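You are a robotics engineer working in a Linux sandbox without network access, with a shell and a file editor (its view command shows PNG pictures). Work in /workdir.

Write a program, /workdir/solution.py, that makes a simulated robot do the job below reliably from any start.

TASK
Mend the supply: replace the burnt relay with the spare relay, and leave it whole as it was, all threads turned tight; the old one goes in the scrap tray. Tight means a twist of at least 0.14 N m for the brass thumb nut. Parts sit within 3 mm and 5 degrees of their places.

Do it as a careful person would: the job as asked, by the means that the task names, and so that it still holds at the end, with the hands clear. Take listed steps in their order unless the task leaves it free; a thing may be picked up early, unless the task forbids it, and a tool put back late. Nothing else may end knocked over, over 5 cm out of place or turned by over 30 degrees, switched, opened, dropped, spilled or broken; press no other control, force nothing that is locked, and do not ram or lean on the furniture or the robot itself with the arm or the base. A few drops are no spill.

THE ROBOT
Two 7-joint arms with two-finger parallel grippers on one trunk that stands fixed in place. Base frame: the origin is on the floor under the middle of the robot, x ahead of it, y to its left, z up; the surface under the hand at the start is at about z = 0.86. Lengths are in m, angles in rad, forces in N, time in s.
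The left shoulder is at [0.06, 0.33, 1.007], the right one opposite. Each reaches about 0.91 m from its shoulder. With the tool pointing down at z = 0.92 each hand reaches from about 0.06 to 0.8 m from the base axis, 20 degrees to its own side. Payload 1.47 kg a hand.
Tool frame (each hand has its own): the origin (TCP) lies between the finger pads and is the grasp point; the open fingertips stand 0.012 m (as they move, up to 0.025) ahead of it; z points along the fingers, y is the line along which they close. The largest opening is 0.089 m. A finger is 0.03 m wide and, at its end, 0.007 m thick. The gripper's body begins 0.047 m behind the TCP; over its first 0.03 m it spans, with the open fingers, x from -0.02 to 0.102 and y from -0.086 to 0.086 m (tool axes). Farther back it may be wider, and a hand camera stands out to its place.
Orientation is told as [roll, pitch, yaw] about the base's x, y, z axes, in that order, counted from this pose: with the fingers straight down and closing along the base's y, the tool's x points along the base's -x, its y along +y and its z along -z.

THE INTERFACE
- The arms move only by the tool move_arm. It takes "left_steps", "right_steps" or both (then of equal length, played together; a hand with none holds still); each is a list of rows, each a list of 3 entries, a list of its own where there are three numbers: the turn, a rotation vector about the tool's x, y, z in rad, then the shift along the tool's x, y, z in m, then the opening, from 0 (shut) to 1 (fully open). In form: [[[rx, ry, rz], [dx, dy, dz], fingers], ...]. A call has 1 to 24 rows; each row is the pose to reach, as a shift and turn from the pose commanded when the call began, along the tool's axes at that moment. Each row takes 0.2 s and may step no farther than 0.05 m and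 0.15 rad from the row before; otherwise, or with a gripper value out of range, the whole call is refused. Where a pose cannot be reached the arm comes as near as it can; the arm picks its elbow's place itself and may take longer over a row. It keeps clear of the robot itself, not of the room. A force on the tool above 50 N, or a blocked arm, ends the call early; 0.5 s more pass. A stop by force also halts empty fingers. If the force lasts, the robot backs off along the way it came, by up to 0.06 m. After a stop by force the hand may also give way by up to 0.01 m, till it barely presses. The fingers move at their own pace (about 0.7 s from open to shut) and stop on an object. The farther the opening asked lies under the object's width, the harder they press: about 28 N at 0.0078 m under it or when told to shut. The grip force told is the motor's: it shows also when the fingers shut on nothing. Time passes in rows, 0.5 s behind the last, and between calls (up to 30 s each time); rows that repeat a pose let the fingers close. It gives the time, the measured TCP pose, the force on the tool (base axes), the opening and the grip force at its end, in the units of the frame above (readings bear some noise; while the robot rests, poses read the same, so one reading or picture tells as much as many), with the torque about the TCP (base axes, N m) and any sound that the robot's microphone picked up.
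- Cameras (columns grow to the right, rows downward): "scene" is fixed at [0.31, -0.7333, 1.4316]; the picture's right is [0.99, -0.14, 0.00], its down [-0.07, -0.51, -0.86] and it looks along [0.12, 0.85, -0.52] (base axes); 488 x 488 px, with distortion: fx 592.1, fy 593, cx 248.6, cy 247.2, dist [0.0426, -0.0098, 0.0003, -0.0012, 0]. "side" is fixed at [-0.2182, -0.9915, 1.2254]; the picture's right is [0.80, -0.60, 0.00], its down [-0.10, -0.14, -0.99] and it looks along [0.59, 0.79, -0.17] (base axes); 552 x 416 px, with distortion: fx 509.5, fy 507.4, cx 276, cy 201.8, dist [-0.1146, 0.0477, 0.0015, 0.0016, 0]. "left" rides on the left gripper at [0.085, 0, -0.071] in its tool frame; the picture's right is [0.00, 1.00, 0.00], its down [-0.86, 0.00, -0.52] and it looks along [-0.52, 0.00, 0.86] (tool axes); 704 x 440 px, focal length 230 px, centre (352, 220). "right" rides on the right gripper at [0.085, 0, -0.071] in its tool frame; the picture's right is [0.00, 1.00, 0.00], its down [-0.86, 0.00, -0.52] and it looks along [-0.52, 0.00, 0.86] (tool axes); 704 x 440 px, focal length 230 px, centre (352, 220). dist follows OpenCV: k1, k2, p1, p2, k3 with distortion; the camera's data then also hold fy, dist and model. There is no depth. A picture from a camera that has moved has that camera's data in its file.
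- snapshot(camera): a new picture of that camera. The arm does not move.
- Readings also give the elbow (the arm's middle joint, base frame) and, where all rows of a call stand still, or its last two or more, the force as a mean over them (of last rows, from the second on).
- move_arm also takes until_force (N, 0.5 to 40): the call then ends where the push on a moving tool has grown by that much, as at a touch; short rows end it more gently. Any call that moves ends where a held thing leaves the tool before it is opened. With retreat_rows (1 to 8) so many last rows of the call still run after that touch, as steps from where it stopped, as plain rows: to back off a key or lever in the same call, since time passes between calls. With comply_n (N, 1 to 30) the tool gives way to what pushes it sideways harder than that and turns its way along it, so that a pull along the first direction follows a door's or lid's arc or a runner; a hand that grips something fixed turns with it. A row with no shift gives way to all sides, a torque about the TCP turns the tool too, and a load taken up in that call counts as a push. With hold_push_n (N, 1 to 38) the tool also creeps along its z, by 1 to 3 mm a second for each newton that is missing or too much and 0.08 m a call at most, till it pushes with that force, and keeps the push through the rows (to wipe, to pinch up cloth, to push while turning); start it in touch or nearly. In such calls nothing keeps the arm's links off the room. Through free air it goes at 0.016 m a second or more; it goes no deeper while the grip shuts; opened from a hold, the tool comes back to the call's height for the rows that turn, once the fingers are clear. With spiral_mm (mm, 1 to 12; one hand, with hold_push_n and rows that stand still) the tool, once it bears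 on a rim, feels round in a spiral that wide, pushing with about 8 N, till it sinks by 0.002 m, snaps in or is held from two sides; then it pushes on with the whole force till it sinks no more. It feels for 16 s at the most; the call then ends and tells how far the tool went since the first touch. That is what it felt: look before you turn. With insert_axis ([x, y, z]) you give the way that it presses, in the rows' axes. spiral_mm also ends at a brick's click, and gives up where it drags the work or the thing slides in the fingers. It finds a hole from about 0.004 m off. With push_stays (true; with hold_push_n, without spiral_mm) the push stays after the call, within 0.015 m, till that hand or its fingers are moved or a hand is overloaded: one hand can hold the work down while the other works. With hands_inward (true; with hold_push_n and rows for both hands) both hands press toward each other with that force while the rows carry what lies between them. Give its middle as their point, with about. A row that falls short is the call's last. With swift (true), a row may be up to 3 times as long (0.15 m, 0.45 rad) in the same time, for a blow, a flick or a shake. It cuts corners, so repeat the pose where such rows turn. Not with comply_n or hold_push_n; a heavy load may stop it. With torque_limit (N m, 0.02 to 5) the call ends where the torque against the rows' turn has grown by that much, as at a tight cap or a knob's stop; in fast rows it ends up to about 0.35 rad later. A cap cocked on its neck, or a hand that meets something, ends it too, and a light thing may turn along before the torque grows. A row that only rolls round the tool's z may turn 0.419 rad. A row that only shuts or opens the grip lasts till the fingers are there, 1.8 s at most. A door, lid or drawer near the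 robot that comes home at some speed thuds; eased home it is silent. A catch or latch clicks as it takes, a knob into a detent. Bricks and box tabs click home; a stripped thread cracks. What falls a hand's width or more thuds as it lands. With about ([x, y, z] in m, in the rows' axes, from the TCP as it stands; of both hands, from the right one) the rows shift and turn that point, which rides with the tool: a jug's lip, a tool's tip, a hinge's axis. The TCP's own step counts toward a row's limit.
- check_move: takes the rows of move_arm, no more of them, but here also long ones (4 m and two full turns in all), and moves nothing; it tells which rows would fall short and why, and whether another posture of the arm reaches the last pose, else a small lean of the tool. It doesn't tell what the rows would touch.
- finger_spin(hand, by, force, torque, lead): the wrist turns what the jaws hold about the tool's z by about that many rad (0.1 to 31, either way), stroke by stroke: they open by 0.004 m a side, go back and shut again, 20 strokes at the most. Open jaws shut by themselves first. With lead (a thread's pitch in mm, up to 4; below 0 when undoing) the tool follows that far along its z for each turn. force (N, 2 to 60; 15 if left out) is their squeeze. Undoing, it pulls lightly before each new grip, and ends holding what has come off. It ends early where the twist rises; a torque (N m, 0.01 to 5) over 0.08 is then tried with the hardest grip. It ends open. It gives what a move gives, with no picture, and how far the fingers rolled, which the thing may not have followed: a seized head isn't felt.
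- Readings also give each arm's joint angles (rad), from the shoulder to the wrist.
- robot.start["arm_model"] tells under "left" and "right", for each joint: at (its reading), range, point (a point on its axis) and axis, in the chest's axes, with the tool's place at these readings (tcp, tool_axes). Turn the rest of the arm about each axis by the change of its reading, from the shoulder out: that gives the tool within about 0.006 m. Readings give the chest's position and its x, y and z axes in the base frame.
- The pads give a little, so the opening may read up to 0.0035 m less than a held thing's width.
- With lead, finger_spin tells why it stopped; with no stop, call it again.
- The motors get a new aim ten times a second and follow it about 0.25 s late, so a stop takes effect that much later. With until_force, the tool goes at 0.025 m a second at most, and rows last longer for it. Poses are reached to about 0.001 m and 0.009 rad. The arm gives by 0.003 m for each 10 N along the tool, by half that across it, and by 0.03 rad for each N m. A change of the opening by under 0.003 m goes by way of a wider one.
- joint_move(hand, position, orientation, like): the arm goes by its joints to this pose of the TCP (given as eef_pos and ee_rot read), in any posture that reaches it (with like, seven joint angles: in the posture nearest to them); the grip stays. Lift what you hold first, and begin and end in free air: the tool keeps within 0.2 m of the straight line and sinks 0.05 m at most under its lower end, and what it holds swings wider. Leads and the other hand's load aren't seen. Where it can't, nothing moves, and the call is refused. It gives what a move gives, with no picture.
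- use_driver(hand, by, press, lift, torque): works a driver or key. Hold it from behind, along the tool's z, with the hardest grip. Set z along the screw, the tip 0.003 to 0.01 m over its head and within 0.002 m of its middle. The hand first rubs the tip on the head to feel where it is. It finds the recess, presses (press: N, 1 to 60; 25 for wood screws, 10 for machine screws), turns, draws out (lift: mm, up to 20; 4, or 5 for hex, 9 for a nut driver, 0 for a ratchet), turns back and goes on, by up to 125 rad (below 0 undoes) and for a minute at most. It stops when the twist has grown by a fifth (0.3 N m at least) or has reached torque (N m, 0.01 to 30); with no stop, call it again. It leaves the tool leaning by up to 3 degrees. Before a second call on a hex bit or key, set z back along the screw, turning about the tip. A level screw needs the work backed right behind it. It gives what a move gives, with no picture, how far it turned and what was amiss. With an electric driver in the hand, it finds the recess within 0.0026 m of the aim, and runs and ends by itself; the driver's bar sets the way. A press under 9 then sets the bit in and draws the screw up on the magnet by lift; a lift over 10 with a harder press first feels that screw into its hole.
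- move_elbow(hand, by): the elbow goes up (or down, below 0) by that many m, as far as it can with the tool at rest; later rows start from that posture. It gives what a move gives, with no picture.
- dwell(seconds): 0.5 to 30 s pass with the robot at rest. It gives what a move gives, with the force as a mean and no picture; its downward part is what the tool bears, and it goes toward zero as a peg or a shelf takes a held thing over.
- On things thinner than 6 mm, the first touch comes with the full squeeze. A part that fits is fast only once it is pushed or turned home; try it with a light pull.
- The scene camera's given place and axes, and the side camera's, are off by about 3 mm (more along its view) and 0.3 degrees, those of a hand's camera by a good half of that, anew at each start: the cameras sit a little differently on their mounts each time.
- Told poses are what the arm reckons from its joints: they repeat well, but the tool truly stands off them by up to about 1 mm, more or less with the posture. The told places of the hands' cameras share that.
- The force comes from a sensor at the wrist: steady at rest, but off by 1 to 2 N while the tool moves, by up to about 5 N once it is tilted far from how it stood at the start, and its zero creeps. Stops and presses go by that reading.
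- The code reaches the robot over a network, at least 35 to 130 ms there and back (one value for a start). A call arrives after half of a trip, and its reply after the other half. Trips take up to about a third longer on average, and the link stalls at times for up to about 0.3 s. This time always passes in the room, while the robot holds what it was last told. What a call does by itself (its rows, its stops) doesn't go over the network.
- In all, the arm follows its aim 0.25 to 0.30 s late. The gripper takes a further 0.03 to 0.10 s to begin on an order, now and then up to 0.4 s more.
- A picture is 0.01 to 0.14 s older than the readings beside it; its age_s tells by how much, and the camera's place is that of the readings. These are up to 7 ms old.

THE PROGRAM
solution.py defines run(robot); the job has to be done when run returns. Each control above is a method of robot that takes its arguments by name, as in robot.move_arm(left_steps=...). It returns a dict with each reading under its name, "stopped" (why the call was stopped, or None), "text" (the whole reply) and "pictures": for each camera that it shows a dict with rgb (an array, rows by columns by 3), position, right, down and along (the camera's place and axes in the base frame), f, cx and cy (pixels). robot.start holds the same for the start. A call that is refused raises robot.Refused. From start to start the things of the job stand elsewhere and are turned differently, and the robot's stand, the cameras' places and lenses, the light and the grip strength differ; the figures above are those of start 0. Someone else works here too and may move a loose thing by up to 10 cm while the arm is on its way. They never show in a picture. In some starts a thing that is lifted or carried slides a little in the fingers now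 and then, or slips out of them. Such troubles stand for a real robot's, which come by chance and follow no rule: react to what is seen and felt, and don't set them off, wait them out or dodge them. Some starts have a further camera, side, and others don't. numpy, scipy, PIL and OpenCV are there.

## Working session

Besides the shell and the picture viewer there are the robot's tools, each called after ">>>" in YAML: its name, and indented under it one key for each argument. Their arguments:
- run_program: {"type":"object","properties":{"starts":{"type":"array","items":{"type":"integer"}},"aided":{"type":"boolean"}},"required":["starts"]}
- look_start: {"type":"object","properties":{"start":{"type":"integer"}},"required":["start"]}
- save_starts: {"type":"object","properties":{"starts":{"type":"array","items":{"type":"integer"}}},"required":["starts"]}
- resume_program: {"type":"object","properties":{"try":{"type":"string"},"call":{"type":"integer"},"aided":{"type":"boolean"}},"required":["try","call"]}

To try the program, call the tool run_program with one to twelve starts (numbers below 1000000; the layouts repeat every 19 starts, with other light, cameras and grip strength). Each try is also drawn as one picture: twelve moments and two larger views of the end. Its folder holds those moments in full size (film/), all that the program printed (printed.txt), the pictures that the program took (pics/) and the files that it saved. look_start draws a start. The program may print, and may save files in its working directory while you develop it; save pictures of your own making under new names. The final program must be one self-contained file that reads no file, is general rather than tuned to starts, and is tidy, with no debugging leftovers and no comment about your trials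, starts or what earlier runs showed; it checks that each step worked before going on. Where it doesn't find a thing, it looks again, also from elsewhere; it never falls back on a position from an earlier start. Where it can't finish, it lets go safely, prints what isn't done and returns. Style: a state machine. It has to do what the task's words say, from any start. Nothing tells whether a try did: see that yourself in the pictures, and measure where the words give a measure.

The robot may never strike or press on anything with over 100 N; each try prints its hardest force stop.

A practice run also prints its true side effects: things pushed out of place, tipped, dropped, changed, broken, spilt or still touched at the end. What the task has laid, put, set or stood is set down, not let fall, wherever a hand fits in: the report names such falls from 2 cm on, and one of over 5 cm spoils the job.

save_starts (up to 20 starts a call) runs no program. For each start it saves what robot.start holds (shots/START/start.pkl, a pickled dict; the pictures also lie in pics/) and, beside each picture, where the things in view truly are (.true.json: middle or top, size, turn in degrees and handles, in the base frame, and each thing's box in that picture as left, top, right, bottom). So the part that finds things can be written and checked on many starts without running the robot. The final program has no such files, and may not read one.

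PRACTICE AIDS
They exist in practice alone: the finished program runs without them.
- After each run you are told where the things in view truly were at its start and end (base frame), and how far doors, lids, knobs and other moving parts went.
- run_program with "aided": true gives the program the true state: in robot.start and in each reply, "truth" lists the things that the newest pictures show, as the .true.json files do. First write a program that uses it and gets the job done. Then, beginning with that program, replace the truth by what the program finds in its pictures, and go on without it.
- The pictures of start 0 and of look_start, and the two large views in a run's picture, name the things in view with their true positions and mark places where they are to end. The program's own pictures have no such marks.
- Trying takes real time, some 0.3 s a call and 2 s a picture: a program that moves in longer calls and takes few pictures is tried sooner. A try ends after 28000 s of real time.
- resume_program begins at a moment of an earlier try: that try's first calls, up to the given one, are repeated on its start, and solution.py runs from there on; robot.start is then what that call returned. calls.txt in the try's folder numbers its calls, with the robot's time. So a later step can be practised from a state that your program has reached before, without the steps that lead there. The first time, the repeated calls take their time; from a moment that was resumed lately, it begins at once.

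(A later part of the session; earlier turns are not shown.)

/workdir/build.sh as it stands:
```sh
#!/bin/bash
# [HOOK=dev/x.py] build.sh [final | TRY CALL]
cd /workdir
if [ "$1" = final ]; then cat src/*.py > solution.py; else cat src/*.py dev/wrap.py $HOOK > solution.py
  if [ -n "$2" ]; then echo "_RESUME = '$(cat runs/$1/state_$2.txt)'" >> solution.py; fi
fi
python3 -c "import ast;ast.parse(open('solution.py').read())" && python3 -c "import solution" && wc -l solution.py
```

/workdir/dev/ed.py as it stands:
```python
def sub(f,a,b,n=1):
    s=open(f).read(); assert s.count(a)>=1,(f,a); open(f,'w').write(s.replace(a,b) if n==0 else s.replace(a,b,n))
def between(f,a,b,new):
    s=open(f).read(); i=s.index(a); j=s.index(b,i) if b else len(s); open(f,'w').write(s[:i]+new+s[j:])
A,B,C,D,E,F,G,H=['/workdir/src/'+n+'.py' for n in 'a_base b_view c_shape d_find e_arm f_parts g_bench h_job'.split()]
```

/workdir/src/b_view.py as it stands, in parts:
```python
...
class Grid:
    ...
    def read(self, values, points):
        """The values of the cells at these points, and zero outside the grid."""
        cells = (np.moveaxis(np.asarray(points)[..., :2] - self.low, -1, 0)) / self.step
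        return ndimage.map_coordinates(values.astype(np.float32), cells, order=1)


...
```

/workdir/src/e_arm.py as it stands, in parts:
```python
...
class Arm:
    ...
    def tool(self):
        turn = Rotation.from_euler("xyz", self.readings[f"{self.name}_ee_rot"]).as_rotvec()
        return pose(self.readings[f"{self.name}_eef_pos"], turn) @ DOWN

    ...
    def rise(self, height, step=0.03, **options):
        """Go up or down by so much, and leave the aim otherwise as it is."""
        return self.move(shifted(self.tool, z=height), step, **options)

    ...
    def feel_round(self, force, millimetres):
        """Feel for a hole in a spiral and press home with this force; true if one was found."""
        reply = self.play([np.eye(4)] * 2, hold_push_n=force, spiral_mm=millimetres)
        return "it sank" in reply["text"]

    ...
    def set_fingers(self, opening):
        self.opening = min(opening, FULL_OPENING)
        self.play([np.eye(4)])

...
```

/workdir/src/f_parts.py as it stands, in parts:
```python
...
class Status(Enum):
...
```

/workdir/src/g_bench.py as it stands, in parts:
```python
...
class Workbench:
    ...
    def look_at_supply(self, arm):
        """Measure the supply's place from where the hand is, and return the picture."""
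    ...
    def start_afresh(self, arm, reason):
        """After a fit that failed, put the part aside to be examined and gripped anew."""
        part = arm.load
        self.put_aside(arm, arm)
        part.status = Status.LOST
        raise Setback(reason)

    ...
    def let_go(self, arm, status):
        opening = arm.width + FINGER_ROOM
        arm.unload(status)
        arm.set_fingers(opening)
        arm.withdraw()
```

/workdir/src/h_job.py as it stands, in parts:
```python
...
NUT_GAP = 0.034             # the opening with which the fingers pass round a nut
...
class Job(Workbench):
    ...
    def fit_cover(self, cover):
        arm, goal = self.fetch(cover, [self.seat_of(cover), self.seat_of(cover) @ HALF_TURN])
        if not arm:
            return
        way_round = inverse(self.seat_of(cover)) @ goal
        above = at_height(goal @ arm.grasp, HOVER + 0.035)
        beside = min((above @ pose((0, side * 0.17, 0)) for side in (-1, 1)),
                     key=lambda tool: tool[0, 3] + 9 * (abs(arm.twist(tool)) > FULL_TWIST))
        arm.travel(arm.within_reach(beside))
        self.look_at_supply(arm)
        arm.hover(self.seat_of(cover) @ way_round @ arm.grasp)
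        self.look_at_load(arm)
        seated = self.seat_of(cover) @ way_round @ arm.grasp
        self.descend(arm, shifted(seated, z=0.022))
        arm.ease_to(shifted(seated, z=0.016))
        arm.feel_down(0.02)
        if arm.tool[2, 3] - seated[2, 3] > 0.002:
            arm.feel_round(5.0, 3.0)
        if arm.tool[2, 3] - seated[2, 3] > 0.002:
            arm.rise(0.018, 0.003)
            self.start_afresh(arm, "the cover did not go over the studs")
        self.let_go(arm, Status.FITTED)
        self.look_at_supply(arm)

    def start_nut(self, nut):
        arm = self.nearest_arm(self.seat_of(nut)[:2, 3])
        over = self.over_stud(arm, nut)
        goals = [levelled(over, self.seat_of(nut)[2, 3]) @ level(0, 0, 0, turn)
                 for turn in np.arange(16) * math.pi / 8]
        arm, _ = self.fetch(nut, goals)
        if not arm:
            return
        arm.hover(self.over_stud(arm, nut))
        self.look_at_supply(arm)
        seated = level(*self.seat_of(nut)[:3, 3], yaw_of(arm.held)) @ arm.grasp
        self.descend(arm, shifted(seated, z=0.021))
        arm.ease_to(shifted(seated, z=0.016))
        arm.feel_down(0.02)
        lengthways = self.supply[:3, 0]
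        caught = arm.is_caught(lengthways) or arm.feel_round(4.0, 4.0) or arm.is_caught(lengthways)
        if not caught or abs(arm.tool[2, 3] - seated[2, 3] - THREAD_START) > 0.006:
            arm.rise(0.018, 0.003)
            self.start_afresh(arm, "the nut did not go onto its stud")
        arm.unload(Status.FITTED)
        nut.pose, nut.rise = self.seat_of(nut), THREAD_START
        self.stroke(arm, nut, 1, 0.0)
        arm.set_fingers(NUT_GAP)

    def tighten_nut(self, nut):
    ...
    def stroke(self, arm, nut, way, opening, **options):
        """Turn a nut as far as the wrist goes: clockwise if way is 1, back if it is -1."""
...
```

```bash
cd /workdir && cat src/c_shape.py src/d_find.py
```

```text
# ---------------------------------------------------------------- edge models

# How the colour changes from a part's edge outward.  An edge may have up to three such tones.
BRIGHTER = np.array([0.58, 0.58, 0.58])
BLUER = np.array([-0.65, -0.15, 0.80])
WARMER = np.array([0.85, 0.10, -0.50])
LESS_BLUE = np.array([0.45, 0.00, -0.90])
GREENER = np.array([-0.40, 0.80, 0.40])
GLARING = -0.6 * BRIGHTER
UP = np.array([0.0, 0.0, 1.0])

# A point on an edge: its tangent, the normals of the two faces that meet there, the way
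# out of the part, the change of colour that way, and its weight where both faces show.
Edge = namedtuple("Edge", "point tangent face_a face_b outward tone crease")
# A pose, the share of its edges that the picture bears out, how many edge points are in
# sight, and how far the place may be off in its least certain level direction.
Fit = namedtuple("Fit", "pose support seen doubt")


def contrast(change, tones):
    """How well changes of colour agree with the ones that are looked for."""
    return (change[..., None, :] * tones).sum(-1).max(-1)


def rectangle(size, x=0.0, y=0.0):
    return np.array([(1, -1), (1, 1), (-1, 1), (-1, -1)]) * size[:2] / 2 + (x, y)


def circle(radius, count):
    angles = np.arange(count) * 2 * math.pi / count
    return radius * np.stack([np.cos(angles), np.sin(angles)], -1)


def spread(start, end, spacing):
    count = max(1, round(float(np.linalg.norm(end - start)) / spacing))
    return [start + (end - start) * (k + 1) / (count + 1) for k in range(count)]


def ring(outline, z, spacing, tone, crease=0.0, facing=UP):
    """The edges round a level face: counter-clockwise for a solid, clockwise for a hole."""
    outline = np.column_stack([outline, np.full(len(outline), z)])
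    edges = []
    for start, end in zip(outline, np.roll(outline, -1, 0)):
        tangent = (end - start) / np.linalg.norm(end - start)
        side = np.cross(tangent, UP)
        edges += [Edge(point, tangent, facing, side, side, tone, crease)
                  for point in spread(start, end, spacing)]
    return edges


def bore(radius, z, facing):
    """The rim of a dark round hole."""
    rim = ring(circle(radius, 12)[::-1], z, 1.0, -BRIGHTER, 1.5, facing)
    return [edge._replace(face_b=facing) for edge in rim]


def prism(outline, low, high, spacing, tone):
    edges = ring(outline, high, spacing, tone) + ring(outline, low, spacing, tone, facing=-UP)
    sides = [edge.outward for edge in ring(outline, low, 1.0, tone)]
    for k, corner in enumerate(outline):
        edges += [Edge(point, UP, sides[k - 1], sides[k], sides[k - 1] + sides[k], tone, 0.0)
                  for point in spread(np.append(corner, low), np.append(corner, high), spacing)]
    return edges


class Shape:
    """A part's edges, its middle, the corners on which it may rest, and blocks that hide edges."""

    def __init__(self, edges, height, corners=None, blocks=None, round_=False):
        edges = [edge._replace(tone=np.resize(edge.tone, (3, 3))) for edge in edges]
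        self.edges = Edge(*map(np.array, zip(*edges)))
        self.centre = np.array([0.0, 0.0, height])
        self.corners = np.vstack([self.edges.point, np.zeros(3)]) if corners is None else corners
        self.blocks, self.round = blocks, round_
        self.radius = float(np.linalg.norm(self.edges.point - self.centre, axis=1).max())

    def bottom(self, where):
        return float(carry(where, self.corners)[:, 2].min())

    def lie(self, quarters, spin):
        """How it rests on the origin when spun about its axis and then tipped toward -x."""
        turned = pose(turn=(0, -quarters * math.pi / 2, 0)) @ level(0, 0, 0, spin)
        return shifted(turned, *-carry(turned, self.centre)[:2], -self.bottom(turned))

    def settled(self, where):
        """A fitted pose without its small errors of tilt and height, if the part lies flat."""
        middle, (x, y, z) = carry(where, self.centre), where[:3, 2]
        if self.round:
            quarters = 2 * math.atan2(math.hypot(x, y), z) / math.pi
            where = level(0, 0, 0, math.atan2(-y, -x)) @ self.lie(quarters, 0.0)
        up = where[2, :3]
        if np.linalg.norm(up - np.round(up)) * self.radius < 0.002:
            where = where @ pose(turn=np.cross(np.round(up), up))
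        where = shifted(where, *(middle - carry(where, self.centre)))
        sunk = BENCH - self.bottom(where)
        return shifted(where, z=sunk) if abs(sunk) < 0.003 else where

    def moved(self, where, shift, turn):
        """The pose shifted, and turned about the part's middle, by the base's axes."""
        if self.round:
            turn = turn - (turn @ where[:3, 2]) * where[:3, 2]
        middle = carry(where, self.centre)
        return pose(middle + shift, turn) @ shifted(where, *-middle)

    def outline(self, view, where):
        """The edges in sight: points, pixels, outward normals, tones and weights."""
        edges = self.edges
        eye = carry(inverse(where), view.camera[:3, 3])
        front_a, front_b = ((face * (eye - edges.point)).sum(1) > 0
                            for face in (edges.face_a, edges.face_b))
        weight = np.where(front_a & front_b, edges.crease, 1.0 * (front_a | front_b))
        if self.blocks:     # a mere outline does not show in front of the part's own body either
            enter = entries(edges.point, eye, self.blocks)
            weight[(enter > np.where(edges.crease > 0, 0.0, -np.inf)).any(0)] = 0
        weight[view.hides(carry(where, edges.point))] = 0
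        pixels, ahead, outside = (view.project(carry(where, edges.point + 1e-4 * step))
                                  for step in (0, edges.tangent, edges.outward))
        normals = (ahead - pixels)[:, ::-1] * (1, -1)
        normals *= np.sign((normals * (outside - pixels)).sum(1))[:, None]
        normals /= np.linalg.norm(normals, axis=1)[:, None] + 1e-12
        keep = (weight > 0) & view.sees(pixels) & view.sees(pixels + 1.5 * normals)
        return edges.point[keep], pixels[keep], normals[keep], edges.tone[keep], weight[keep]

    def match(self, view, where, reach):
        """For each edge point the picture's own edge, within reach (pixels) across it."""
        points, pixels, normals, tones, weight = self.outline(view, where)
        steps = np.arange(-reach - 1.0, reach + 1.01, 0.5)
        across = pixels[:, None] + steps[:, None] * normals[:, None]
        along = (normals[:, ::-1] * (1, -1))[:, None]
        colours = sum(sample(view.rgb, across + k * along) for k in (-0.8, 0, 0.8)) / 3
        slope = contrast(colours[:, 2:] - colours[:, :-2], tones[:, None])
        slope /= colours.mean((1, 2))[:, None] + 0.25
        before, middle, after = slope[:, :-2], slope[:, 1:-1], slope[:, 2:]
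        peaks = np.where((middle >= before) & (middle > after), middle, 0.0)
        best = np.argmax(peaks * np.exp(-0.5 * (steps[2:-2] / reach) ** 2), 1)
        before, middle, after, strength = (values[np.arange(len(best)), best]
                                           for values in (before, middle, after, peaks))
        fine = (after - before) / np.maximum(2 * middle - before - after, 1e-6) / 4
        offset = steps[2:-2][best] + np.clip(fine, -0.5, 0.5)
        trust = np.clip((strength - 0.015) / 0.03, 0, 1)
        return points, pixels + offset[:, None] * normals, normals, weight, trust, offset

    def judge(self, views, where):
        borne, seen, firmness = 0.0, 1e-9, np.zeros((2, 2))
        for view in views:
            points, _, normals, weight, trust, offset = self.match(view, where, 2.5)
            good = weight * trust * np.clip(2 - np.abs(offset) / 0.8, 0, 1)
            points = carry(where, points)
            gain = np.stack([((view.project(points + step) - view.project(points)) * normals).sum(1)
                             for step in 1e-3 * np.eye(3)[:2]], -1) / 1e-3
            borne, seen = borne + good.sum(), seen + weight.sum()
            firmness += gain.T @ (gain * good[:, None])
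        return Fit(where, borne / seen, seen, 1 / math.sqrt(max(np.linalg.eigvalsh(firmness)[0], 1.0)))

    def misfit(self, view, matches, where, camera=None):
        """The weighted distances (pixels) of the model's edges from their matches."""
        points, found, normals, weight, trust, _ = matches
        error = ((view.project(carry(where, points), camera) - found) * normals).sum(1)
        return np.sqrt(weight * trust * 0.5 * np.log1p(error * error / 0.5)) * np.sign(error)

    def fit(self, views, where, play):
        """Refine a pose.  play is how far it may be off, along and about the base's axes."""
        change = np.zeros(6)

        def changed(amount):
            return self.moved(where, *(amount * play).reshape(2, 3))

        def residuals(amount):
            trial = changed(amount)
            return np.concatenate([self.misfit(*pair, trial) for pair in zip(views, matches)] + [amount])

        for reach in (3.0, 2.0, 1.5):
            matches = [self.match(view, changed(change), reach) for view in views]
            change = least_squares(residuals, change, method="lm", max_nfev=60).x
        return self.judge(views, changed(change))

    def search(self, views, where, radius, swing):
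        """The best pose on a grid of level shifts (up to radius) and turns (up to swing)."""
        step = 1.3 * min(view.pixel_size(where[:3, 3]) for view in views)
        line = np.arange(-round(radius / step), round(radius / step) + 1) * step
        shifts = np.array([(x, y, 0) for x in line for y in line if math.hypot(x, y) <= radius + step])
        turns = math.ceil(swing / min(0.12, 1.3 * step / self.radius))
        if self.round and tilt_of(where) < 0.1:
            swing = turns = 0
        best = (-np.inf, where)
        for turn in np.linspace(-swing, swing, 2 * turns + 1):
            turned, score, seen = self.moved(where, 0, turn * UP), 0.0, 5.0
            for view in views:
                points, _, normals, tones, weight = self.outline(view, turned)
                pixels = view.project(carry(turned, points) + shifts[:, None])
                score += np.tanh(contrast(view.slope(pixels, normals), tones) / 0.08) @ weight
                seen += weight.sum()
            k = int(np.argmax(score))
            if score[k] / seen > best[0]:
                best = (score[k] / seen, shifted(turned, *shifts[k]))
        return best[1]


SLOTS = [rectangle(np.array([0.003, 0.028]), side * x, y)
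         for side in (-1, 1) for x in (0.02, 0.03, 0.04, 0.05) for y in (-0.036, 0.036)]
COVER_SHAPE = Shape(
    [edge for slot in SLOTS for edge in ring(slot[::-1], COVER[2], 0.0056, -BRIGHTER, 0.3)],
    COVER[2], corners(*block(COVER)), [block(np.add(HANDLE, 0.002), z=COVER[2])])
HANDLE_SHAPE = Shape(
    prism(rectangle(np.array(HANDLE) - 0.001), 0.0045, 0.0223, 0.004, BRIGHTER), 0.013)
CASE_SHAPE = Shape(
    ring(rectangle(np.array(CASE)), CASE[2], 0.005, WARMER, 0.2)
    + ring(rectangle(np.array(CASE) - 2 * WALL)[::-1], CASE[2], 0.007, LESS_BLUE, 0.7), CASE[2])
SPARE_SHAPE, BURNT_SHAPE = (
    Shape(prism(rectangle(np.array(RELAY) - 0.0004), PINS, RELAY[2], 0.003, tones), 0.024)
    for tones in ([BLUER, GLARING], [BRIGHTER, BLUER + GREENER, GLARING]))
NUT_SHAPE = Shape(
    prism(circle(NUT_RADIUS - 0.0002, 28), COLLAR, NUT_HEIGHT, 0.003, [BLUER, GLARING])
    + prism(circle(COLLAR_RADIUS, 16), 0.0, COLLAR, 0.003, [BLUER, GLARING])
    + bore(0.0025, NUT_HEIGHT, UP) + bore(0.0033, 0.0, -UP), 0.0075, round_=True,
    blocks=[block((*np.abs(corner), 0.0084), z=0.0043) for corner in circle(0.0208, 20)[1:5]])
TRAY_SHAPE = Shape(ring(rectangle(np.array(TRAY)), TRAY[2], 0.006, GREENER), TRAY[2])

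# How far a pose may be off, along and about the base's axes.
ON_A_LEVEL = (0.01, 0.01, 1e-6, 1e-6, 1e-6, 0.2)
NEARLY_LEVEL = (0.01, 0.01, 0.003, 0.01, 0.01, 0.2)
ANY_WAY = (0.01, 0.01, 0.01, 0.2, 0.2, 0.2)


def calibrate(shape, views, where):
    """Where a hand's camera truly sits, from pictures of one part at several turns."""
    play = np.array([0.003] * 3 + [0.006] * 3 + [0.01, 0.01, 0.003, 0.003, 0.05])
    found = [shape.fit([view], shape.search([view], where, 0.015, 0.06), ANY_WAY) for view in views]
    matches = [(view, shape.match(view, fit.pose, 1.5))
               for view, fit in zip(views, found) if fit.support > 0.65 and fit.seen > 50]
    if len(matches) < 3:
        return None

    def residuals(amount):
        change = amount * play
        mount, part = pose(change[:3], change[3:6]), where @ pose((*change[6:8], 0), change[8:])
        return np.concatenate([shape.misfit(view, match, part, view.told @ mount)
                               for view, match in matches] + [amount])

    result = least_squares(residuals, np.zeros(len(play)), method="lm")
    if np.sqrt(np.mean(result.fun ** 2)) > 0.4 or np.abs(result.x[:6]).max() > 3:
        return None
    return pose(*(result.x * play)[:6].reshape(2, 3))


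# -------------------------------------------------------------- finding parts

AREA = ((0.15, -0.75), (0.95, 0.60))    # the part of the room that is searched


def hue(rgb):
    """Red less green and green less blue, each against the brightness."""
    total = rgb.sum(-1) / 3 + 0.08
    return (rgb[..., 0] - rgb[..., 1]) / total, (rgb[..., 1] - rgb[..., 2]) / total


def is_orange(rgb):
    red, yellow = hue(rgb)
    least = np.clip(0.46 - 0.3 * rgb[..., 0], 0.0, 0.22)        # in strong light it looks yellow
    return (red > least) & (yellow > 0.22) & (red < 2.2 * yellow) & (rgb[..., 0] > 0.25)


def is_brass(rgb):
    red, yellow = hue(rgb)
    return (yellow > 0.25) & (red < 0.9 * yellow) & (red > -0.15)


def is_red(rgb):
    red, yellow = hue(rgb)
    return (red > 0.6) & (yellow < 0.3 * red)


def is_green(rgb):
    red, yellow = hue(rgb)
    return (red < -0.15) & (yellow > 0.05)


def is_case(rgb):
    red, yellow = hue(rgb)
    return (red < -0.12) & (red + yellow < -0.25) | is_green(rgb)


def is_dark(rgb):
    """Darker than what lies round it, and more than a thin line."""
    grey = rgb.mean(-1)
    return ndimage.binary_opening(grey < 0.75 * ndimage.grey_closing(grey, 21), iterations=2)


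def is_scorched(rgb):
    red, yellow = hue(rgb)
    return (red > 0.04) & (yellow > -0.03) & (red > 0.4 * yellow) & (rgb[..., 2] < 0.45) & ~is_red(rgb)


def patches(colour, height, least, most, closing=3):
    """A finder of the middles and long directions of a colour's patches, by their area in m^2."""
    def find(view, z):
        grid = Grid(*AREA, 0.002)
        rgb, valid = view.from_above(grid, z + height)
        mask = cv2.morphologyEx((colour(rgb) & valid).astype(np.uint8), cv2.MORPH_CLOSE,
                                np.ones((closing, closing), np.uint8))
        found = []
        for outline in cv2.findContours(mask, cv2.RETR_EXTERNAL, cv2.CHAIN_APPROX_NONE)[0]:
            area = (cv2.contourArea(outline) + len(outline) / 2) * grid.step ** 2
            if least < area < most:
                box = cv2.boxPoints(cv2.minAreaRect(outline))[:, ::-1] * grid.step + grid.low
                side = max(box[1] - box[0], box[2] - box[1], key=np.linalg.norm)
                found.append((area, *box.mean(0), math.atan2(side[1], side[0])))
        return [patch[1:] for patch in sorted(found, reverse=True)[:8]]
    return find


def slot_patterns(view, z):
    """The places where the picture looks most like the cover's slots."""
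    grid = Grid(*AREA, 0.002)
    rgb, valid = view.from_above(grid, z + COVER[2])
    grey = rgb.mean(2)
    closed = cv2.morphologyEx(grey, cv2.MORPH_CLOSE, np.ones((5, 5), np.uint8))
    lines = (np.minimum((closed - grey) / (closed + 0.15), 0.2) * valid).astype(np.float32)
    patch = Grid((-0.11, -0.11), (0.111, 0.111), grid.step).points
    peaks = []
    for yaw in np.arange(0, math.pi, 0.05):
        x = np.abs(patch @ (math.cos(yaw), math.sin(yaw)))
        y = np.abs(patch @ (-math.sin(yaw), math.cos(yaw)))
        field = (x < 0.072) & (y > 0.018) & (y < 0.054)
        slots = (np.clip(1.25 - np.abs(wrap(x, 0.01)) / 0.002, 0, 1)
                 * (np.abs(x - 0.035) < 0.02) * (np.abs(y - 0.036) < 0.014))
        pattern = (slots - slots[field].mean()) * field
        score = cv2.filter2D(lines, -1, pattern.astype(np.float32))
        cell = np.unravel_index(np.argmax(score), score.shape)
        peaks.append((score[cell], *grid.points[cell], yaw))
    return [peak[1:] for peak in sorted(peaks, reverse=True)[:4]]


def pins_down(views, relay):
    """A relay's pose, turned end for end if need be: its top is plain, the other end rough."""
    face = Grid((-0.007, -0.010), (0.0071, 0.0101), 0.001).points.reshape(-1, 2)
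    smooth = np.column_stack([np.ones(len(face)), face, face ** 2, face.prod(1)])

    def objection(where):
        total = float(SPARE_SHAPE.bottom(where) < BENCH - 0.003)
        top = carry(where, np.column_stack([face, np.full(len(face), RELAY[2])]))
        for view in views:
            pixels, sight = view.project(top), view.camera[:3, 3] - top.mean(0)
            facing = sight @ where[:3, 2] / np.linalg.norm(sight)
            if facing > 0.2 and view.sees(pixels).all() and not view.hides(top).any():
                colours = sample(view.rgb, pixels)
                rest = colours - smooth @ np.linalg.lstsq(smooth, colours, rcond=None)[0]
                total += facing * (rest.std() / (colours.mean() + 0.1) - 0.05)
        return total

    return min(relay, relay @ pose((0, 0, PINS + RELAY[2]), (math.pi, 0, 0)), key=objection)


class Kind:
    """How a kind of part is found: by rough hints, and then by its edges."""

    def __init__(self, shape, hints, slack, swing, support, lies=()):
        self.shape, self.hints, self.slack, self.swing = shape, hints, slack, swing
        self.support, self.lies = support, [shape.lie(*lie) for lie in lies]

    def near(self, view, where, radius, swing, play=ON_A_LEVEL):
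        """The part close to where it is thought to be, or None."""
        fit = self.shape.fit([view], self.shape.search([view], where, radius, swing), play)
        enough = fit.seen > 0.15 * len(self.shape.edges.point)
        return fit if enough and fit.support > self.support else None

    def anywhere(self, view, z):
        """All that looks like the part standing at this height."""
        fits = (self.near(view, level(x, y, z, yaw), self.slack, self.swing)
                for x, y, yaw in self.hints(view, z))
        return [fit for fit in fits if fit]

    def agreed(self, views, z):
        """The places at which at least two of the pictures show the part, best first."""
        found = [(fit, k) for k, view in enumerate(views) for fit in self.anywhere(view, z)]
        found.sort(key=lambda entry: entry[0].doubt / entry[0].support ** 3)
        places = []
        for fit, _ in found:
            witnesses = {k for other, k in found if apart(other.pose, fit.pose) < 0.018}
            if len(witnesses) > 1 and all(apart(fit.pose, place) > 0.02 for place in places):
                places.append(fit.pose)
        return places

    def spots(self, views):
        """The points in space at which the hints in several pictures meet, surest first."""
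        rays, z = [], BENCH + 0.02
        for view in views:
            eye = view.camera[:3, 3]
            ways = [(x, y, z + self.shape.centre[2]) - eye for x, y, _ in self.hints(view, z)]
            rays += [(eye, np.eye(3) - np.outer(way, way) / (way @ way)) for way in ways]

        def crossing(bundle):
            firmness = sum(across for _, across in bundle)
            if np.linalg.eigvalsh(firmness)[0] < 0.015:
                return np.zeros(3)
            return np.linalg.solve(firmness, sum(across @ eye for eye, across in bundle))

        def passing(point):
            return [ray for ray in rays if np.linalg.norm(ray[1] @ (point - ray[0])) < self.slack * 0.7]

        spots = []
        bundles = [passing(crossing(pair)) for pair in combinations(rays, 2)]
        for bundle in sorted(bundles, key=len, reverse=True):
            spot = crossing(bundle) if len(bundle) > 1 else np.zeros(3)
            if -0.005 < spot[2] - BENCH < 0.105 and all(math.dist(spot, other) > 0.02 for other in spots):
                spots.append(spot)
        return spots

    def lying_at(self, views, spot):
        """The best fit to pictures from several sides, whichever way up the part lies, or None."""
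        closer = [other for other in self.spots(views) if math.dist(other, spot) < 0.03]
        spot = min(closer, key=lambda other: math.dist(other, spot), default=spot)
        guesses = [shifted(lie, *(spot - carry(lie, self.shape.centre) + z * UP))
                   for lie in self.lies for z in (-0.005, 0.0, 0.005)]
        return self.best_of(views, guesses, 0.7 * self.slack, math.pi)

    def best_of(self, views, guesses, radius, swing):
        def evidence(fit):
            return (fit.support - 0.4) * fit.seen

        shape = self.shape
        fits = [shape.fit(views, shape.search(views, guess, radius, swing), ANY_WAY) for guess in guesses]
        best = max((shape.fit(views, fit.pose, ANY_WAY) for fit in sorted(fits, key=evidence)[-4:]),
                   key=evidence)
        return best if best.support > self.support and best.seen > 0.4 * len(shape.edges.point) else None


# The ways in which a part may lie: by how many quarter turns it is tipped, and its spin before that.
RELAY_LIES = [(0, 0)] + [(tip / 3, spin * math.pi / 4) for tip in (1, 2, 3) for spin in range(4)]
NUT_LIES = [(tip / 2, 0) for tip in range(5)]
COVER_LIES = [(0, 0)] + [(tip / 4, spin * math.pi / 4) for tip in (1, 2) for spin in range(4)]

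THE_COVER = Kind(COVER_SHAPE, slot_patterns, 0.006, 0.04, 0.6)
THE_HANDLE = Kind(HANDLE_SHAPE, patches(is_dark, 0.013, 5e-4, 4e-3), 0.01, 0.3, 0.6, COVER_LIES)
THE_CASE = Kind(CASE_SHAPE, patches(is_case, 0.055, 0.008, 0.05, 7), 0.03, 0.3, 0.6)
THE_TRAY = Kind(TRAY_SHAPE, patches(is_red, 0.025, 0.005, 0.03), 0.02, 0.25, 0.5)
THE_SPARE = Kind(SPARE_SHAPE, patches(is_orange, 0.024, 2e-4, 3e-3), 0.012, math.pi / 2, 0.6, RELAY_LIES)
THE_BURNT = Kind(BURNT_SHAPE, patches(is_scorched, 0.024, 2e-4, 3e-3), 0.012, math.pi / 2, 0.6, RELAY_LIES)
A_NUT = Kind(NUT_SHAPE, patches(is_brass, 0.0075, 5e-5, 1.2e-3), 0.01, 0.0, 0.5, NUT_LIES)


def by_slots(views, cover):
    """The cover's fit from its handle's pose, which tells little of the roll about the handle."""
    pivot = pose(HANDLE_SHAPE.centre)
    guesses = [cover @ pivot @ pose(turn=(roll, 0, 0)) @ inverse(pivot)
               for roll in np.linspace(-0.6, 0.6, 17)]
    return THE_COVER.best_of(views, guesses, 0.003, 0.05)


class BenchMap:
    """Where the bench is bare, from all the pictures that it has been given."""

    def __init__(self):
        self.grid = Grid(*AREA, 0.004)
        self.votes = np.zeros(self.grid.shape)

    def add(self, view, supply, leftmost):
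        """Count the smooth stretch of bench colour that lies round the supply."""
        rgb, valid = view.from_above(self.grid, BENCH)
        rgb = cv2.GaussianBlur(rgb, (0, 0), 0.7)
        red, yellow = hue(rgb)
        brightness = np.log(rgb.mean(2) + 0.05)
        slope = sum(np.hypot(*np.gradient(layer)) for layer in (brightness, yellow))
        plain = (valid & (np.abs(red) < 0.13) & (np.abs(yellow) < 0.2) & (slope < 0.05)
                 & (rgb.mean(2) > 0.35) & (self.grid.points[..., 1] < leftmost))
        labels, _ = ndimage.label(ndimage.binary_opening(plain, iterations=2))
        beside = gap_to(supply, CASE, self.grid.points)
        counts = np.bincount(labels[(beside > 0.02) & (beside < 0.1)], minlength=labels.max() + 1)
        bench = (counts > 150) & (np.bincount(labels.ravel()) > 600)
        bench[0] = False
        self.votes += bench[labels]

    def strike(self, place):
        """Give up a place that turned out not to be bare."""
        self.votes[gap_to(place, (0.03, 0.03), self.grid.points) == 0] = -np.inf

    def room(self):
        """For each cell, how far it is to the nearest one that is not known to be bare."""
        cells = ndimage.distance_transform_edt(np.pad(self.votes >= 2, 1))[1:-1, 1:-1]
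        return cells * self.grid.step


def gap_to(where, size, points):
    """The level distance of points from a part's footprint."""
    yaw = yaw_of(where)
    axes = np.array([(math.cos(yaw), -math.sin(yaw)), (math.sin(yaw), math.cos(yaw))])
    local = (np.asarray(points)[..., :2] - where[:2, 3]) @ axes
    return np.linalg.norm(np.maximum(np.abs(local) - np.array(size[:2]) / 2, 0), axis=-1)
```

```bash
cd /workdir && python3 - <<'EOF'
exec(open('dev/ed.py').read())
sub(H,'''        self.stroke(arm, nut, 1, 0.0)
        arm.set_fingers(NUT_GAP)
''','''        self.stroke(arm, nut, 1, 0.0, hold_push_n=4.0)
        arm.set_fingers(NUT_GAP)
''')
sub(H,'''        if arm.tool[2, 3] - seated[2, 3] > 0.002:
            arm.feel_round(5.0, 3.0)
        if arm.tool[2, 3] - seated[2, 3] > 0.002:
            arm.rise(0.018, 0.003)
            self.start_afresh(arm, "the cover did not go over the studs")
        self.let_go(arm, Status.FITTED)
        self.look_at_supply(arm)
''','''        if arm.tool[2, 3] - seated[2, 3] > 0.007:
            arm.feel_round(5.0, 4.0)
        proud = arm.tool[2, 3] - seated[2, 3]
        if proud > 0.007:
            arm.rise(0.018, 0.003)
            self.start_afresh(arm, "the cover did not go over the studs")
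        self.let_go(arm, Status.FITTED if proud < 0.002 else Status.LOST)
        if self.closed:
            self.look_at_supply(arm)
''')
EOF
./build.sh; cat dev/lg.sh; ls runs | tail -5; df -h /workdir | tail -1
```

```text
2139 solution.py
#!/bin/bash
# lg.sh run from to
sed -n "$2,$3p" /workdir/runs/$1/log.txt | sed -e 's/stopped in row \([0-9]*\) ([a-z]* hand): the force on the tool changed.*/touch row \1/' -e "s/'bench suppl': [^)]*)[^)]*)\], //" -e "s/ M=\[[-0-9.]*, [-0-9.]*, / Mz=[/" -e "s/'//g" -e 's/ el=.*//' | cut -c1-${4:-230}
033_start23
033_start24
033_start30
033_start31
033_start33
/dev/vda        252G  3.7G   78G   5% /
```

>>> run_program:
  starts: [38,39,40,41,42,43,44,45,46,47,48,49]
  aided: true

```text
start 38: the program ran to its end; ended at 704 s after 424 calls; force stops 0; side effects: none; picture: runs/034_start38/film.png
truly, at the start (base frame, m): bench supply case middle [0.492, -0.072, 0.898], turned -112.0 degrees; supply cover middle [0.499, -0.075, 0.935], turned -112.0 degrees; spare relay middle [0.47, -0.222, 0.881], turned 164.0 degrees; brass thumb nut middle [0.531, 0.005, 0.933], turned -112.0 degrees; brass thumb nut middle [0.467, -0.155, 0.933], turned -112.0 degrees; burnt relay middle [0.486, -0.108, 0.894], turned -112.0 degrees; scrap top [0.399, 0.13, 0.864], turned -90.0 degrees; scrap tray middle [0.399, 0.13, 0.875], turned -90.0 degrees; supply leaflet middle [0.746, 0.048, 0.993], turned -91.0 degrees
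truly, at the end (base frame, m): bench supply case middle [0.491, -0.073, 0.898], turned -112.0 degrees; supply cover middle [0.499, -0.077, 0.935], turned -112.0 degrees; spare relay middle [0.486, -0.109, 0.894], turned 68.0 degrees; brass thumb nut middle [0.531, 0.004, 0.933], turned 142.0 degrees; brass thumb nut middle [0.467, -0.156, 0.933], turned 100.0 degrees; burnt relay middle [0.399, 0.134, 0.885], turned -90.0 degrees; scrap top [0.399, 0.13, 0.864], turned -90.0 degrees
t=537.1 A nut is on its seat and bears a twist of 0.22 N m.
t=686.7 A nut is on its seat and bears a twist of 0.24 N m.
t=703.6 The supply is mended.

start 39: the program ran to its end; ended at 889 s after 504 calls; force stops 0; side effects: none; picture: runs/034_start39/film.png
truly, at the start (base frame, m): bench supply case middle [0.553, 0.048, 0.898], turned -97.0 degrees; supply cover middle [0.561, 0.047, 0.935], turned -97.0 degrees; spare relay middle [0.547, 0.199, 0.881], turned -158.0 degrees; brass thumb nut middle [0.571, 0.132, 0.933], turned -97.0 degrees; brass thumb nut middle [0.551, -0.039, 0.933], turned -97.0 degrees; scrap top [0.449, 0.33, 0.864], turned -90.0 degrees; scrap tray middle [0.449, 0.33, 0.875], turned -90.0 degrees
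truly, at the end (base frame, m): bench supply case middle [0.551, 0.049, 0.898], turned -97.0 degrees; supply cover middle [0.56, 0.048, 0.935], turned -97.0 degrees; spare relay middle [0.555, 0.012, 0.894], turned -97.0 degrees; brass thumb nut middle [0.57, 0.133, 0.933], turned 89.0 degrees; brass thumb nut middle [0.548, -0.038, 0.933], turned 154.0 degrees; burnt relay middle [0.448, 0.333, 0.885], turned -45.0 degrees; scrap top [0.449, 0.33, 0.864], turned -90.0 degrees; scrap tray middle [0.449, 0.33, 0.875], turned -90.0 degrees
t=421.3 FIT_COVER: the fingers did not close on the cover.
t=695.0 A nut is on its seat and bears a twist of 0.22 N m.
t=873.5 A nut is on its seat and bears a twist of 0.20 N m.
t=889.0 The supply is mended.

start 40: the program ran to its end; ended at 765 s after 457 calls; force stops 0; side effects: none; picture: runs/034_start40/film.png
truly, at the start (base frame, m): bench supply case middle [0.64, -0.042, 0.898], turned -104.0 degrees; supply cover middle [0.647, -0.044, 0.935], turned -104.0 degrees; spare relay middle [0.674, -0.328, 0.881], turned -143.0 degrees; brass thumb nut middle [0.668, 0.039, 0.933], turned -104.0 degrees; brass thumb nut middle [0.627, -0.128, 0.933], turned -104.0 degrees; scrap top [0.599, 0.18, 0.864], turned -90.0 degrees; scrap tray middle [0.599, 0.18, 0.875], turned -90.0 degrees
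truly, at the end (base frame, m): bench supply case middle [0.638, -0.041, 0.898], turned -104.0 degrees; supply cover middle [0.646, -0.043, 0.935], turned -103.0 degrees; spare relay middle [0.637, -0.079, 0.895], turned -104.0 degrees; brass thumb nut middle [0.666, 0.04, 0.933], turned 81.0 degrees; brass thumb nut middle [0.625, -0.127, 0.933], turned 148.0 degrees; burnt relay middle [0.598, 0.181, 0.885], turned -90.0 degrees; scrap top [0.599, 0.18, 0.864], turned -90.0 degrees
t=584.9 A nut is on its seat and bears a twist of 0.28 N m.
t=748.1 A nut is on its seat and bears a twist of 0.25 N m.
t=764.5 The supply is mended.

start 41: the program ran to its end; ended at 757 s after 461 calls; force stops 0; side effects: none; picture: runs/034_start41/film.png
truly, at the start (base frame, m): bench supply case middle [0.584, 0.032, 0.898], turned -85.0 degrees; supply cover middle [0.592, 0.033, 0.935], turned -85.0 degrees; spare relay middle [0.607, -0.161, 0.881], turned 65.0 degrees; brass thumb nut middle [0.585, 0.119, 0.933], turned -85.0 degrees; brass thumb nut middle [0.599, -0.053, 0.933], turned -85.0 degrees; scrap top [0.549, 0.28, 0.864], turned -90.0 degrees; scrap tray middle [0.549, 0.28, 0.875], turned -90.0 degrees
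truly, at the end (base frame, m): bench supply case middle [0.584, 0.032, 0.898], turned -85.0 degrees; supply cover middle [0.593, 0.032, 0.935], turned -85.0 degrees; spare relay middle [0.596, -0.004, 0.895], turned 95.0 degrees; brass thumb nut middle [0.585, 0.118, 0.933], turned 103.0 degrees; brass thumb nut middle [0.6, -0.053, 0.933], turned 111.0 degrees; burnt relay middle [0.551, 0.282, 0.885], turned -45.0 degrees; scrap top [0.549, 0.28, 0.864], turned -90.0 degrees; scrap tray middle [0.549, 0.28, 0.875], turned -90.0 degrees
t=574.8 A nut is on its seat and bears a twist of 0.21 N m.
t=741.1 A nut is on its seat and bears a twist of 0.26 N m.
t=756.8 The supply is mended.

start 42: the program ran to its end; ended at 391 s after 229 calls; force stops 0; side effects: none; picture: runs/034_start42/film.png
truly, at the start (base frame, m): bench supply case middle [0.611, -0.101, 0.898], turned -84.0 degrees; supply cover middle [0.618, -0.1, 0.935], turned -84.0 degrees; spare relay middle [0.393, 0.01, 0.881], turned 107.0 degrees; brass thumb nut middle [0.609, -0.015, 0.933], turned -84.0 degrees; brass thumb nut middle [0.628, -0.186, 0.933], turned -84.0 degrees; burnt relay middle [0.622, -0.136, 0.894], turned -84.0 degrees; scrap top [0.499, 0.28, 0.864], turned -90.0 degrees; scrap tray middle [0.499, 0.28, 0.875], turned -90.0 degrees
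truly, at the end (base frame, m): bench supply case middle [0.61, -0.101, 0.898], turned -84.0 degrees; supply cover middle [0.501, -0.301, 0.871], turned -41.0 degrees; spare relay middle [0.393, 0.01, 0.881], turned 107.0 degrees; brass thumb nut middle [0.566, 0.098, 0.866], turned 98.0 degrees; brass thumb nut middle [0.453, -0.093, 0.866], turned -151.0 degrees; burnt relay middle [0.621, -0.136, 0.894], turned -84.0 degrees; scrap top [0.499, 0.28, 0.864], turned -90.0 degrees; scrap tray middle [0.499, 0.28, 0.875], turned -90.0 degrees
t=277.7 PULL_RELAY: the supply was not where the left camera looked for it.
t=300.6 PULL_RELAY: the supply was not where the left camera looked for it.
t=321.9 PULL_RELAY: the supply was not where the left camera looked for it.
t=344.7 PULL_RELAY: the supply was not where the left camera looked for it.
t=369.0 PULL_RELAY: the supply was not where the left camera looked for it.
t=391.1 Not done: the burnt relay is not in the scrap tray; the spare relay is not plugged in; the cover is not on; a thumb nut is not tight.

start 43: the program ran to its end; ended at 759 s after 453 calls; force stops 0; side effects: none; picture: runs/034_start43/film.png
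truly, at the start (base frame, m): bench supply case middle [0.542, -0.014, 0.898], turned -27.0 degrees; supply cover middle [0.545, -0.007, 0.935], turned -27.0 degrees; spare relay middle [0.525, -0.222, 0.881], turned -124.0 degrees; brass thumb nut middle [0.469, 0.032, 0.933], turned -27.0 degrees; brass thumb nut middle [0.622, -0.046, 0.933], turned -27.0 degrees; burnt relay middle [0.577, -0.023, 0.894], turned -27.0 degrees; scrap top [0.499, 0.23, 0.864], turned -90.0 degrees; scrap tray middle [0.499, 0.23, 0.875], turned -90.0 degrees
truly, at the end (base frame, m): bench supply case middle [0.541, -0.015, 0.898], turned -27.0 degrees; supply cover middle [0.544, -0.007, 0.935], turned -27.0 degrees; spare relay middle [0.576, -0.025, 0.895], turned -27.0 degrees; brass thumb nut middle [0.468, 0.03, 0.933], turned -134.0 degrees; brass thumb nut middle [0.621, -0.046, 0.933], turned 139.0 degrees; burnt relay middle [0.497, 0.23, 0.885], turned -45.0 degrees; scrap top [0.499, 0.23, 0.864], turned -90.0 degrees; scrap tray middle [0.499, 0.23, 0.875], turned -90.0 degrees
t=592.4 A nut is on its seat and bears a twist of 0.25 N m.
t=737.3 A nut is on its seat and bears a twist of 0.20 N m.
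t=759.2 The supply is mended.

start 44: the program ran to its end; ended at 796 s after 478 calls; force stops 0; side effects: none; picture: runs/034_start44/film.png
truly, at the start (base frame, m): bench supply case middle [0.57, -0.106, 0.898], turned -116.0 degrees; supply cover middle [0.577, -0.109, 0.935], turned -116.0 degrees; spare relay middle [0.607, -0.345, 0.881], turned 156.0 degrees; brass thumb nut middle [0.614, -0.032, 0.933], turned -116.0 degrees; brass thumb nut middle [0.54, -0.187, 0.933], turned -116.0 degrees; burnt relay middle [0.561, -0.142, 0.894], turned -116.0 degrees; scrap top [0.549, 0.13, 0.864], turned -90.0 degrees; scrap tray middle [0.549, 0.13, 0.875], turned -90.0 degrees
truly, at the end (base frame, m): bench supply case middle [0.57, -0.106, 0.898], turned -116.0 degrees; supply cover middle [0.578, -0.109, 0.935], turned -116.0 degrees; spare relay middle [0.561, -0.143, 0.895], turned -116.0 degrees; brass thumb nut middle [0.614, -0.032, 0.933], turned 102.0 degrees; brass thumb nut middle [0.539, -0.187, 0.933], turned 44.0 degrees; burnt relay middle [0.548, 0.13, 0.885], turned -90.0 degrees; scrap top [0.549, 0.13, 0.864], turned -90.0 degrees
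t=277.3 SCRAP_RELAY: the tray has moved.
t=282.6 SCRAP_RELAY: the tray has moved.
t=316.0 PLUG_SPARE: the fingers did not close on the spare relay.
t=601.5 A nut is on its seat and bears a twist of 0.24 N m.
t=778.7 A nut is on its seat and bears a twist of 0.23 N m.
t=796.1 The supply is mended.

start 45: the program ran to its end; ended at 779 s after 453 calls; force stops 0; side effects: none; picture: runs/034_start45/film.png
truly, at the start (base frame, m): bench supply case middle [0.561, -0.022, 0.898], turned -74.0 degrees; supply cover middle [0.569, -0.02, 0.935], turned -74.0 degrees; spare relay middle [0.6, -0.184, 0.881], turned 15.0 degrees; brass thumb nut middle [0.546, 0.063, 0.933], turned -74.0 degrees; brass thumb nut middle [0.592, -0.103, 0.933], turned -74.0 degrees; burnt relay middle [0.579, -0.055, 0.894], turned -74.0 degrees; scrap top [0.499, 0.18, 0.864], turned -90.0 degrees; scrap tray middle [0.499, 0.18, 0.875], turned -90.0 degrees
truly, at the end (base frame, m): bench supply case middle [0.559, -0.022, 0.898], turned -76.0 degrees; supply cover middle [0.567, -0.021, 0.935], turned -77.0 degrees; spare relay middle [0.575, -0.055, 0.894], turned 103.0 degrees; brass thumb nut middle [0.546, 0.063, 0.933], turned 142.0 degrees; brass thumb nut middle [0.587, -0.104, 0.933], turned 115.0 degrees; burnt relay middle [0.498, 0.18, 0.885], turned -45.0 degrees; scrap top [0.499, 0.18, 0.864], turned -90.0 degrees; scrap tray middle [0.499, 0.18, 0.875], turned -90.0 degrees
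t=584.5 A nut is on its seat and bears a twist of 0.24 N m.
t=759.2 A nut is on its seat and bears a twist of 0.23 N m.
t=778.8 The supply is mended.

start 46: the program ran to its end; ended at 717 s after 436 calls; force stops 0; side effects: none; picture: runs/034_start46/film.png
truly, at the start (base frame, m): bench supply case middle [0.496, -0.17, 0.898], turned -103.0 degrees; supply cover middle [0.504, -0.172, 0.935], turned -103.0 degrees; spare relay middle [0.47, -0.367, 0.881], turned 94.0 degrees; brass thumb nut middle [0.523, -0.088, 0.933], turned -103.0 degrees; brass thumb nut middle [0.484, -0.256, 0.933], turned -103.0 degrees; scrap top [0.449, 0.13, 0.864], turned -90.0 degrees; scrap tray middle [0.449, 0.13, 0.875], turned -90.0 degrees; supply leaflet middle [0.722, -0.004, 0.993], turned -85.0 degrees
truly, at the end (base frame, m): bench supply case middle [0.494, -0.17, 0.898], turned -104.0 degrees; supply cover middle [0.502, -0.171, 0.935], turned -104.0 degrees; spare relay middle [0.494, -0.207, 0.894], turned 76.0 degrees; brass thumb nut middle [0.523, -0.088, 0.933], turned 151.0 degrees; brass thumb nut middle [0.481, -0.255, 0.933], turned 105.0 degrees; burnt relay middle [0.448, 0.131, 0.885], turned -45.0 degrees; scrap top [0.449, 0.13, 0.864], turned -90.0 degrees
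t=549.7 A nut is on its seat and bears a twist of 0.24 N m.
t=698.1 A nut is on its seat and bears a twist of 0.26 N m.
t=716.9 The supply is mended.

start 47: the program ran to its end; ended at 707 s after 432 calls; force stops 0; side effects: none; picture: runs/034_start47/film.png
truly, at the start (base frame, m): bench supply case middle [0.507, -0.177, 0.898], turned -81.0 degrees; supply cover middle [0.515, -0.176, 0.935], turned -81.0 degrees; spare relay middle [0.461, -0.324, 0.881], turned -24.0 degrees; brass thumb nut middle [0.501, -0.091, 0.933], turned -81.0 degrees; brass thumb nut middle [0.529, -0.261, 0.933], turned -81.0 degrees; scrap top [0.498, 0.06, 0.864], turned 106.0 degrees; scrap tray middle [0.498, 0.06, 0.875], turned 106.0 degrees; supply leaflet middle [0.762, 0.085, 0.993], turned -96.0 degrees
truly, at the end (base frame, m): bench supply case middle [0.506, -0.178, 0.898], turned -81.0 degrees; supply cover middle [0.515, -0.177, 0.935], turned -81.0 degrees; spare relay middle [0.52, -0.212, 0.894], turned 99.0 degrees; brass thumb nut middle [0.501, -0.092, 0.933], turned 118.0 degrees; brass thumb nut middle [0.527, -0.262, 0.933], turned -40.0 degrees; burnt relay middle [0.498, 0.064, 0.885], turned -45.0 degrees; scrap top [0.498, 0.06, 0.864], turned 106.0 degrees
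t=535.9 A nut is on its seat and bears a twist of 0.26 N m.
t=688.9 A nut is on its seat and bears a twist of 0.23 N m.
t=707.1 The supply is mended.

start 48: the program ran to its end; ended at 744 s after 455 calls; force stops 0; side effects: none; picture: runs/034_start48/film.png
truly, at the start (base frame, m): bench supply case middle [0.452, 0.062, 0.898], turned -22.0 degrees; supply cover middle [0.455, 0.069, 0.935], turned -22.0 degrees; spare relay middle [0.34, -0.177, 0.881], turned 102.0 degrees; brass thumb nut middle [0.376, 0.101, 0.933], turned -22.0 degrees; brass thumb nut middle [0.535, 0.037, 0.933], turned -22.0 degrees; scrap top [0.399, 0.28, 0.864], turned -90.0 degrees; scrap tray middle [0.399, 0.28, 0.875], turned -90.0 degrees; supply leaflet middle [0.725, 0.233, 0.993], turned -91.0 degrees
truly, at the end (base frame, m): bench supply case middle [0.452, 0.061, 0.898], turned -21.0 degrees; supply cover middle [0.455, 0.068, 0.935], turned -21.0 degrees; spare relay middle [0.488, 0.056, 0.894], turned 158.0 degrees; brass thumb nut middle [0.375, 0.1, 0.933], turned -143.0 degrees; brass thumb nut middle [0.535, 0.037, 0.933], turned 148.0 degrees; burnt relay middle [0.399, 0.28, 0.885], turned -44.0 degrees; scrap top [0.399, 0.28, 0.864], turned -90.0 degrees; scrap tray middle [0.399, 0.28, 0.875], turned -90.0 degrees
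t=576.2 A nut is on its seat and bears a twist of 0.23 N m.
t=724.6 A nut is on its seat and bears a twist of 0.20 N m.
t=743.9 The supply is mended.

start 49: the program ran to its end; ended at 858 s after 501 calls; force stops 0; side effects: none; picture: runs/034_start49/film.png
truly, at the start (base frame, m): bench supply case middle [0.591, -0.087, 0.898], turned -110.0 degrees; supply cover middle [0.598, -0.09, 0.935], turned -110.0 degrees; spare relay middle [0.731, -0.086, 0.881], turned -69.0 degrees; brass thumb nut middle [0.628, -0.009, 0.933], turned -110.0 degrees; brass thumb nut middle [0.568, -0.171, 0.933], turned -110.0 degrees; scrap top [0.689, 0.184, 0.864], turned -20.0 degrees; scrap tray middle [0.689, 0.184, 0.875], turned -20.0 degrees
truly, at the end (base frame, m): bench supply case middle [0.59, -0.086, 0.898], turned -111.0 degrees; supply cover middle [0.597, -0.088, 0.935], turned -111.0 degrees; spare relay middle [0.585, -0.123, 0.894], turned 68.0 degrees; brass thumb nut middle [0.629, -0.009, 0.933], turned 130.0 degrees; brass thumb nut middle [0.566, -0.169, 0.933], turned 92.0 degrees; burnt relay middle [0.69, 0.185, 0.885], turned -45.0 degrees; scrap top [0.689, 0.184, 0.864], turned -20.0 degrees
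t=472.1 START_NUT: the nut is not where it was.
t=658.9 A nut is on its seat and bears a twist of 0.28 N m.
t=837.4 A nut is on its seat and bears a twist of 0.23 N m.
t=858.3 The supply is mended.
```

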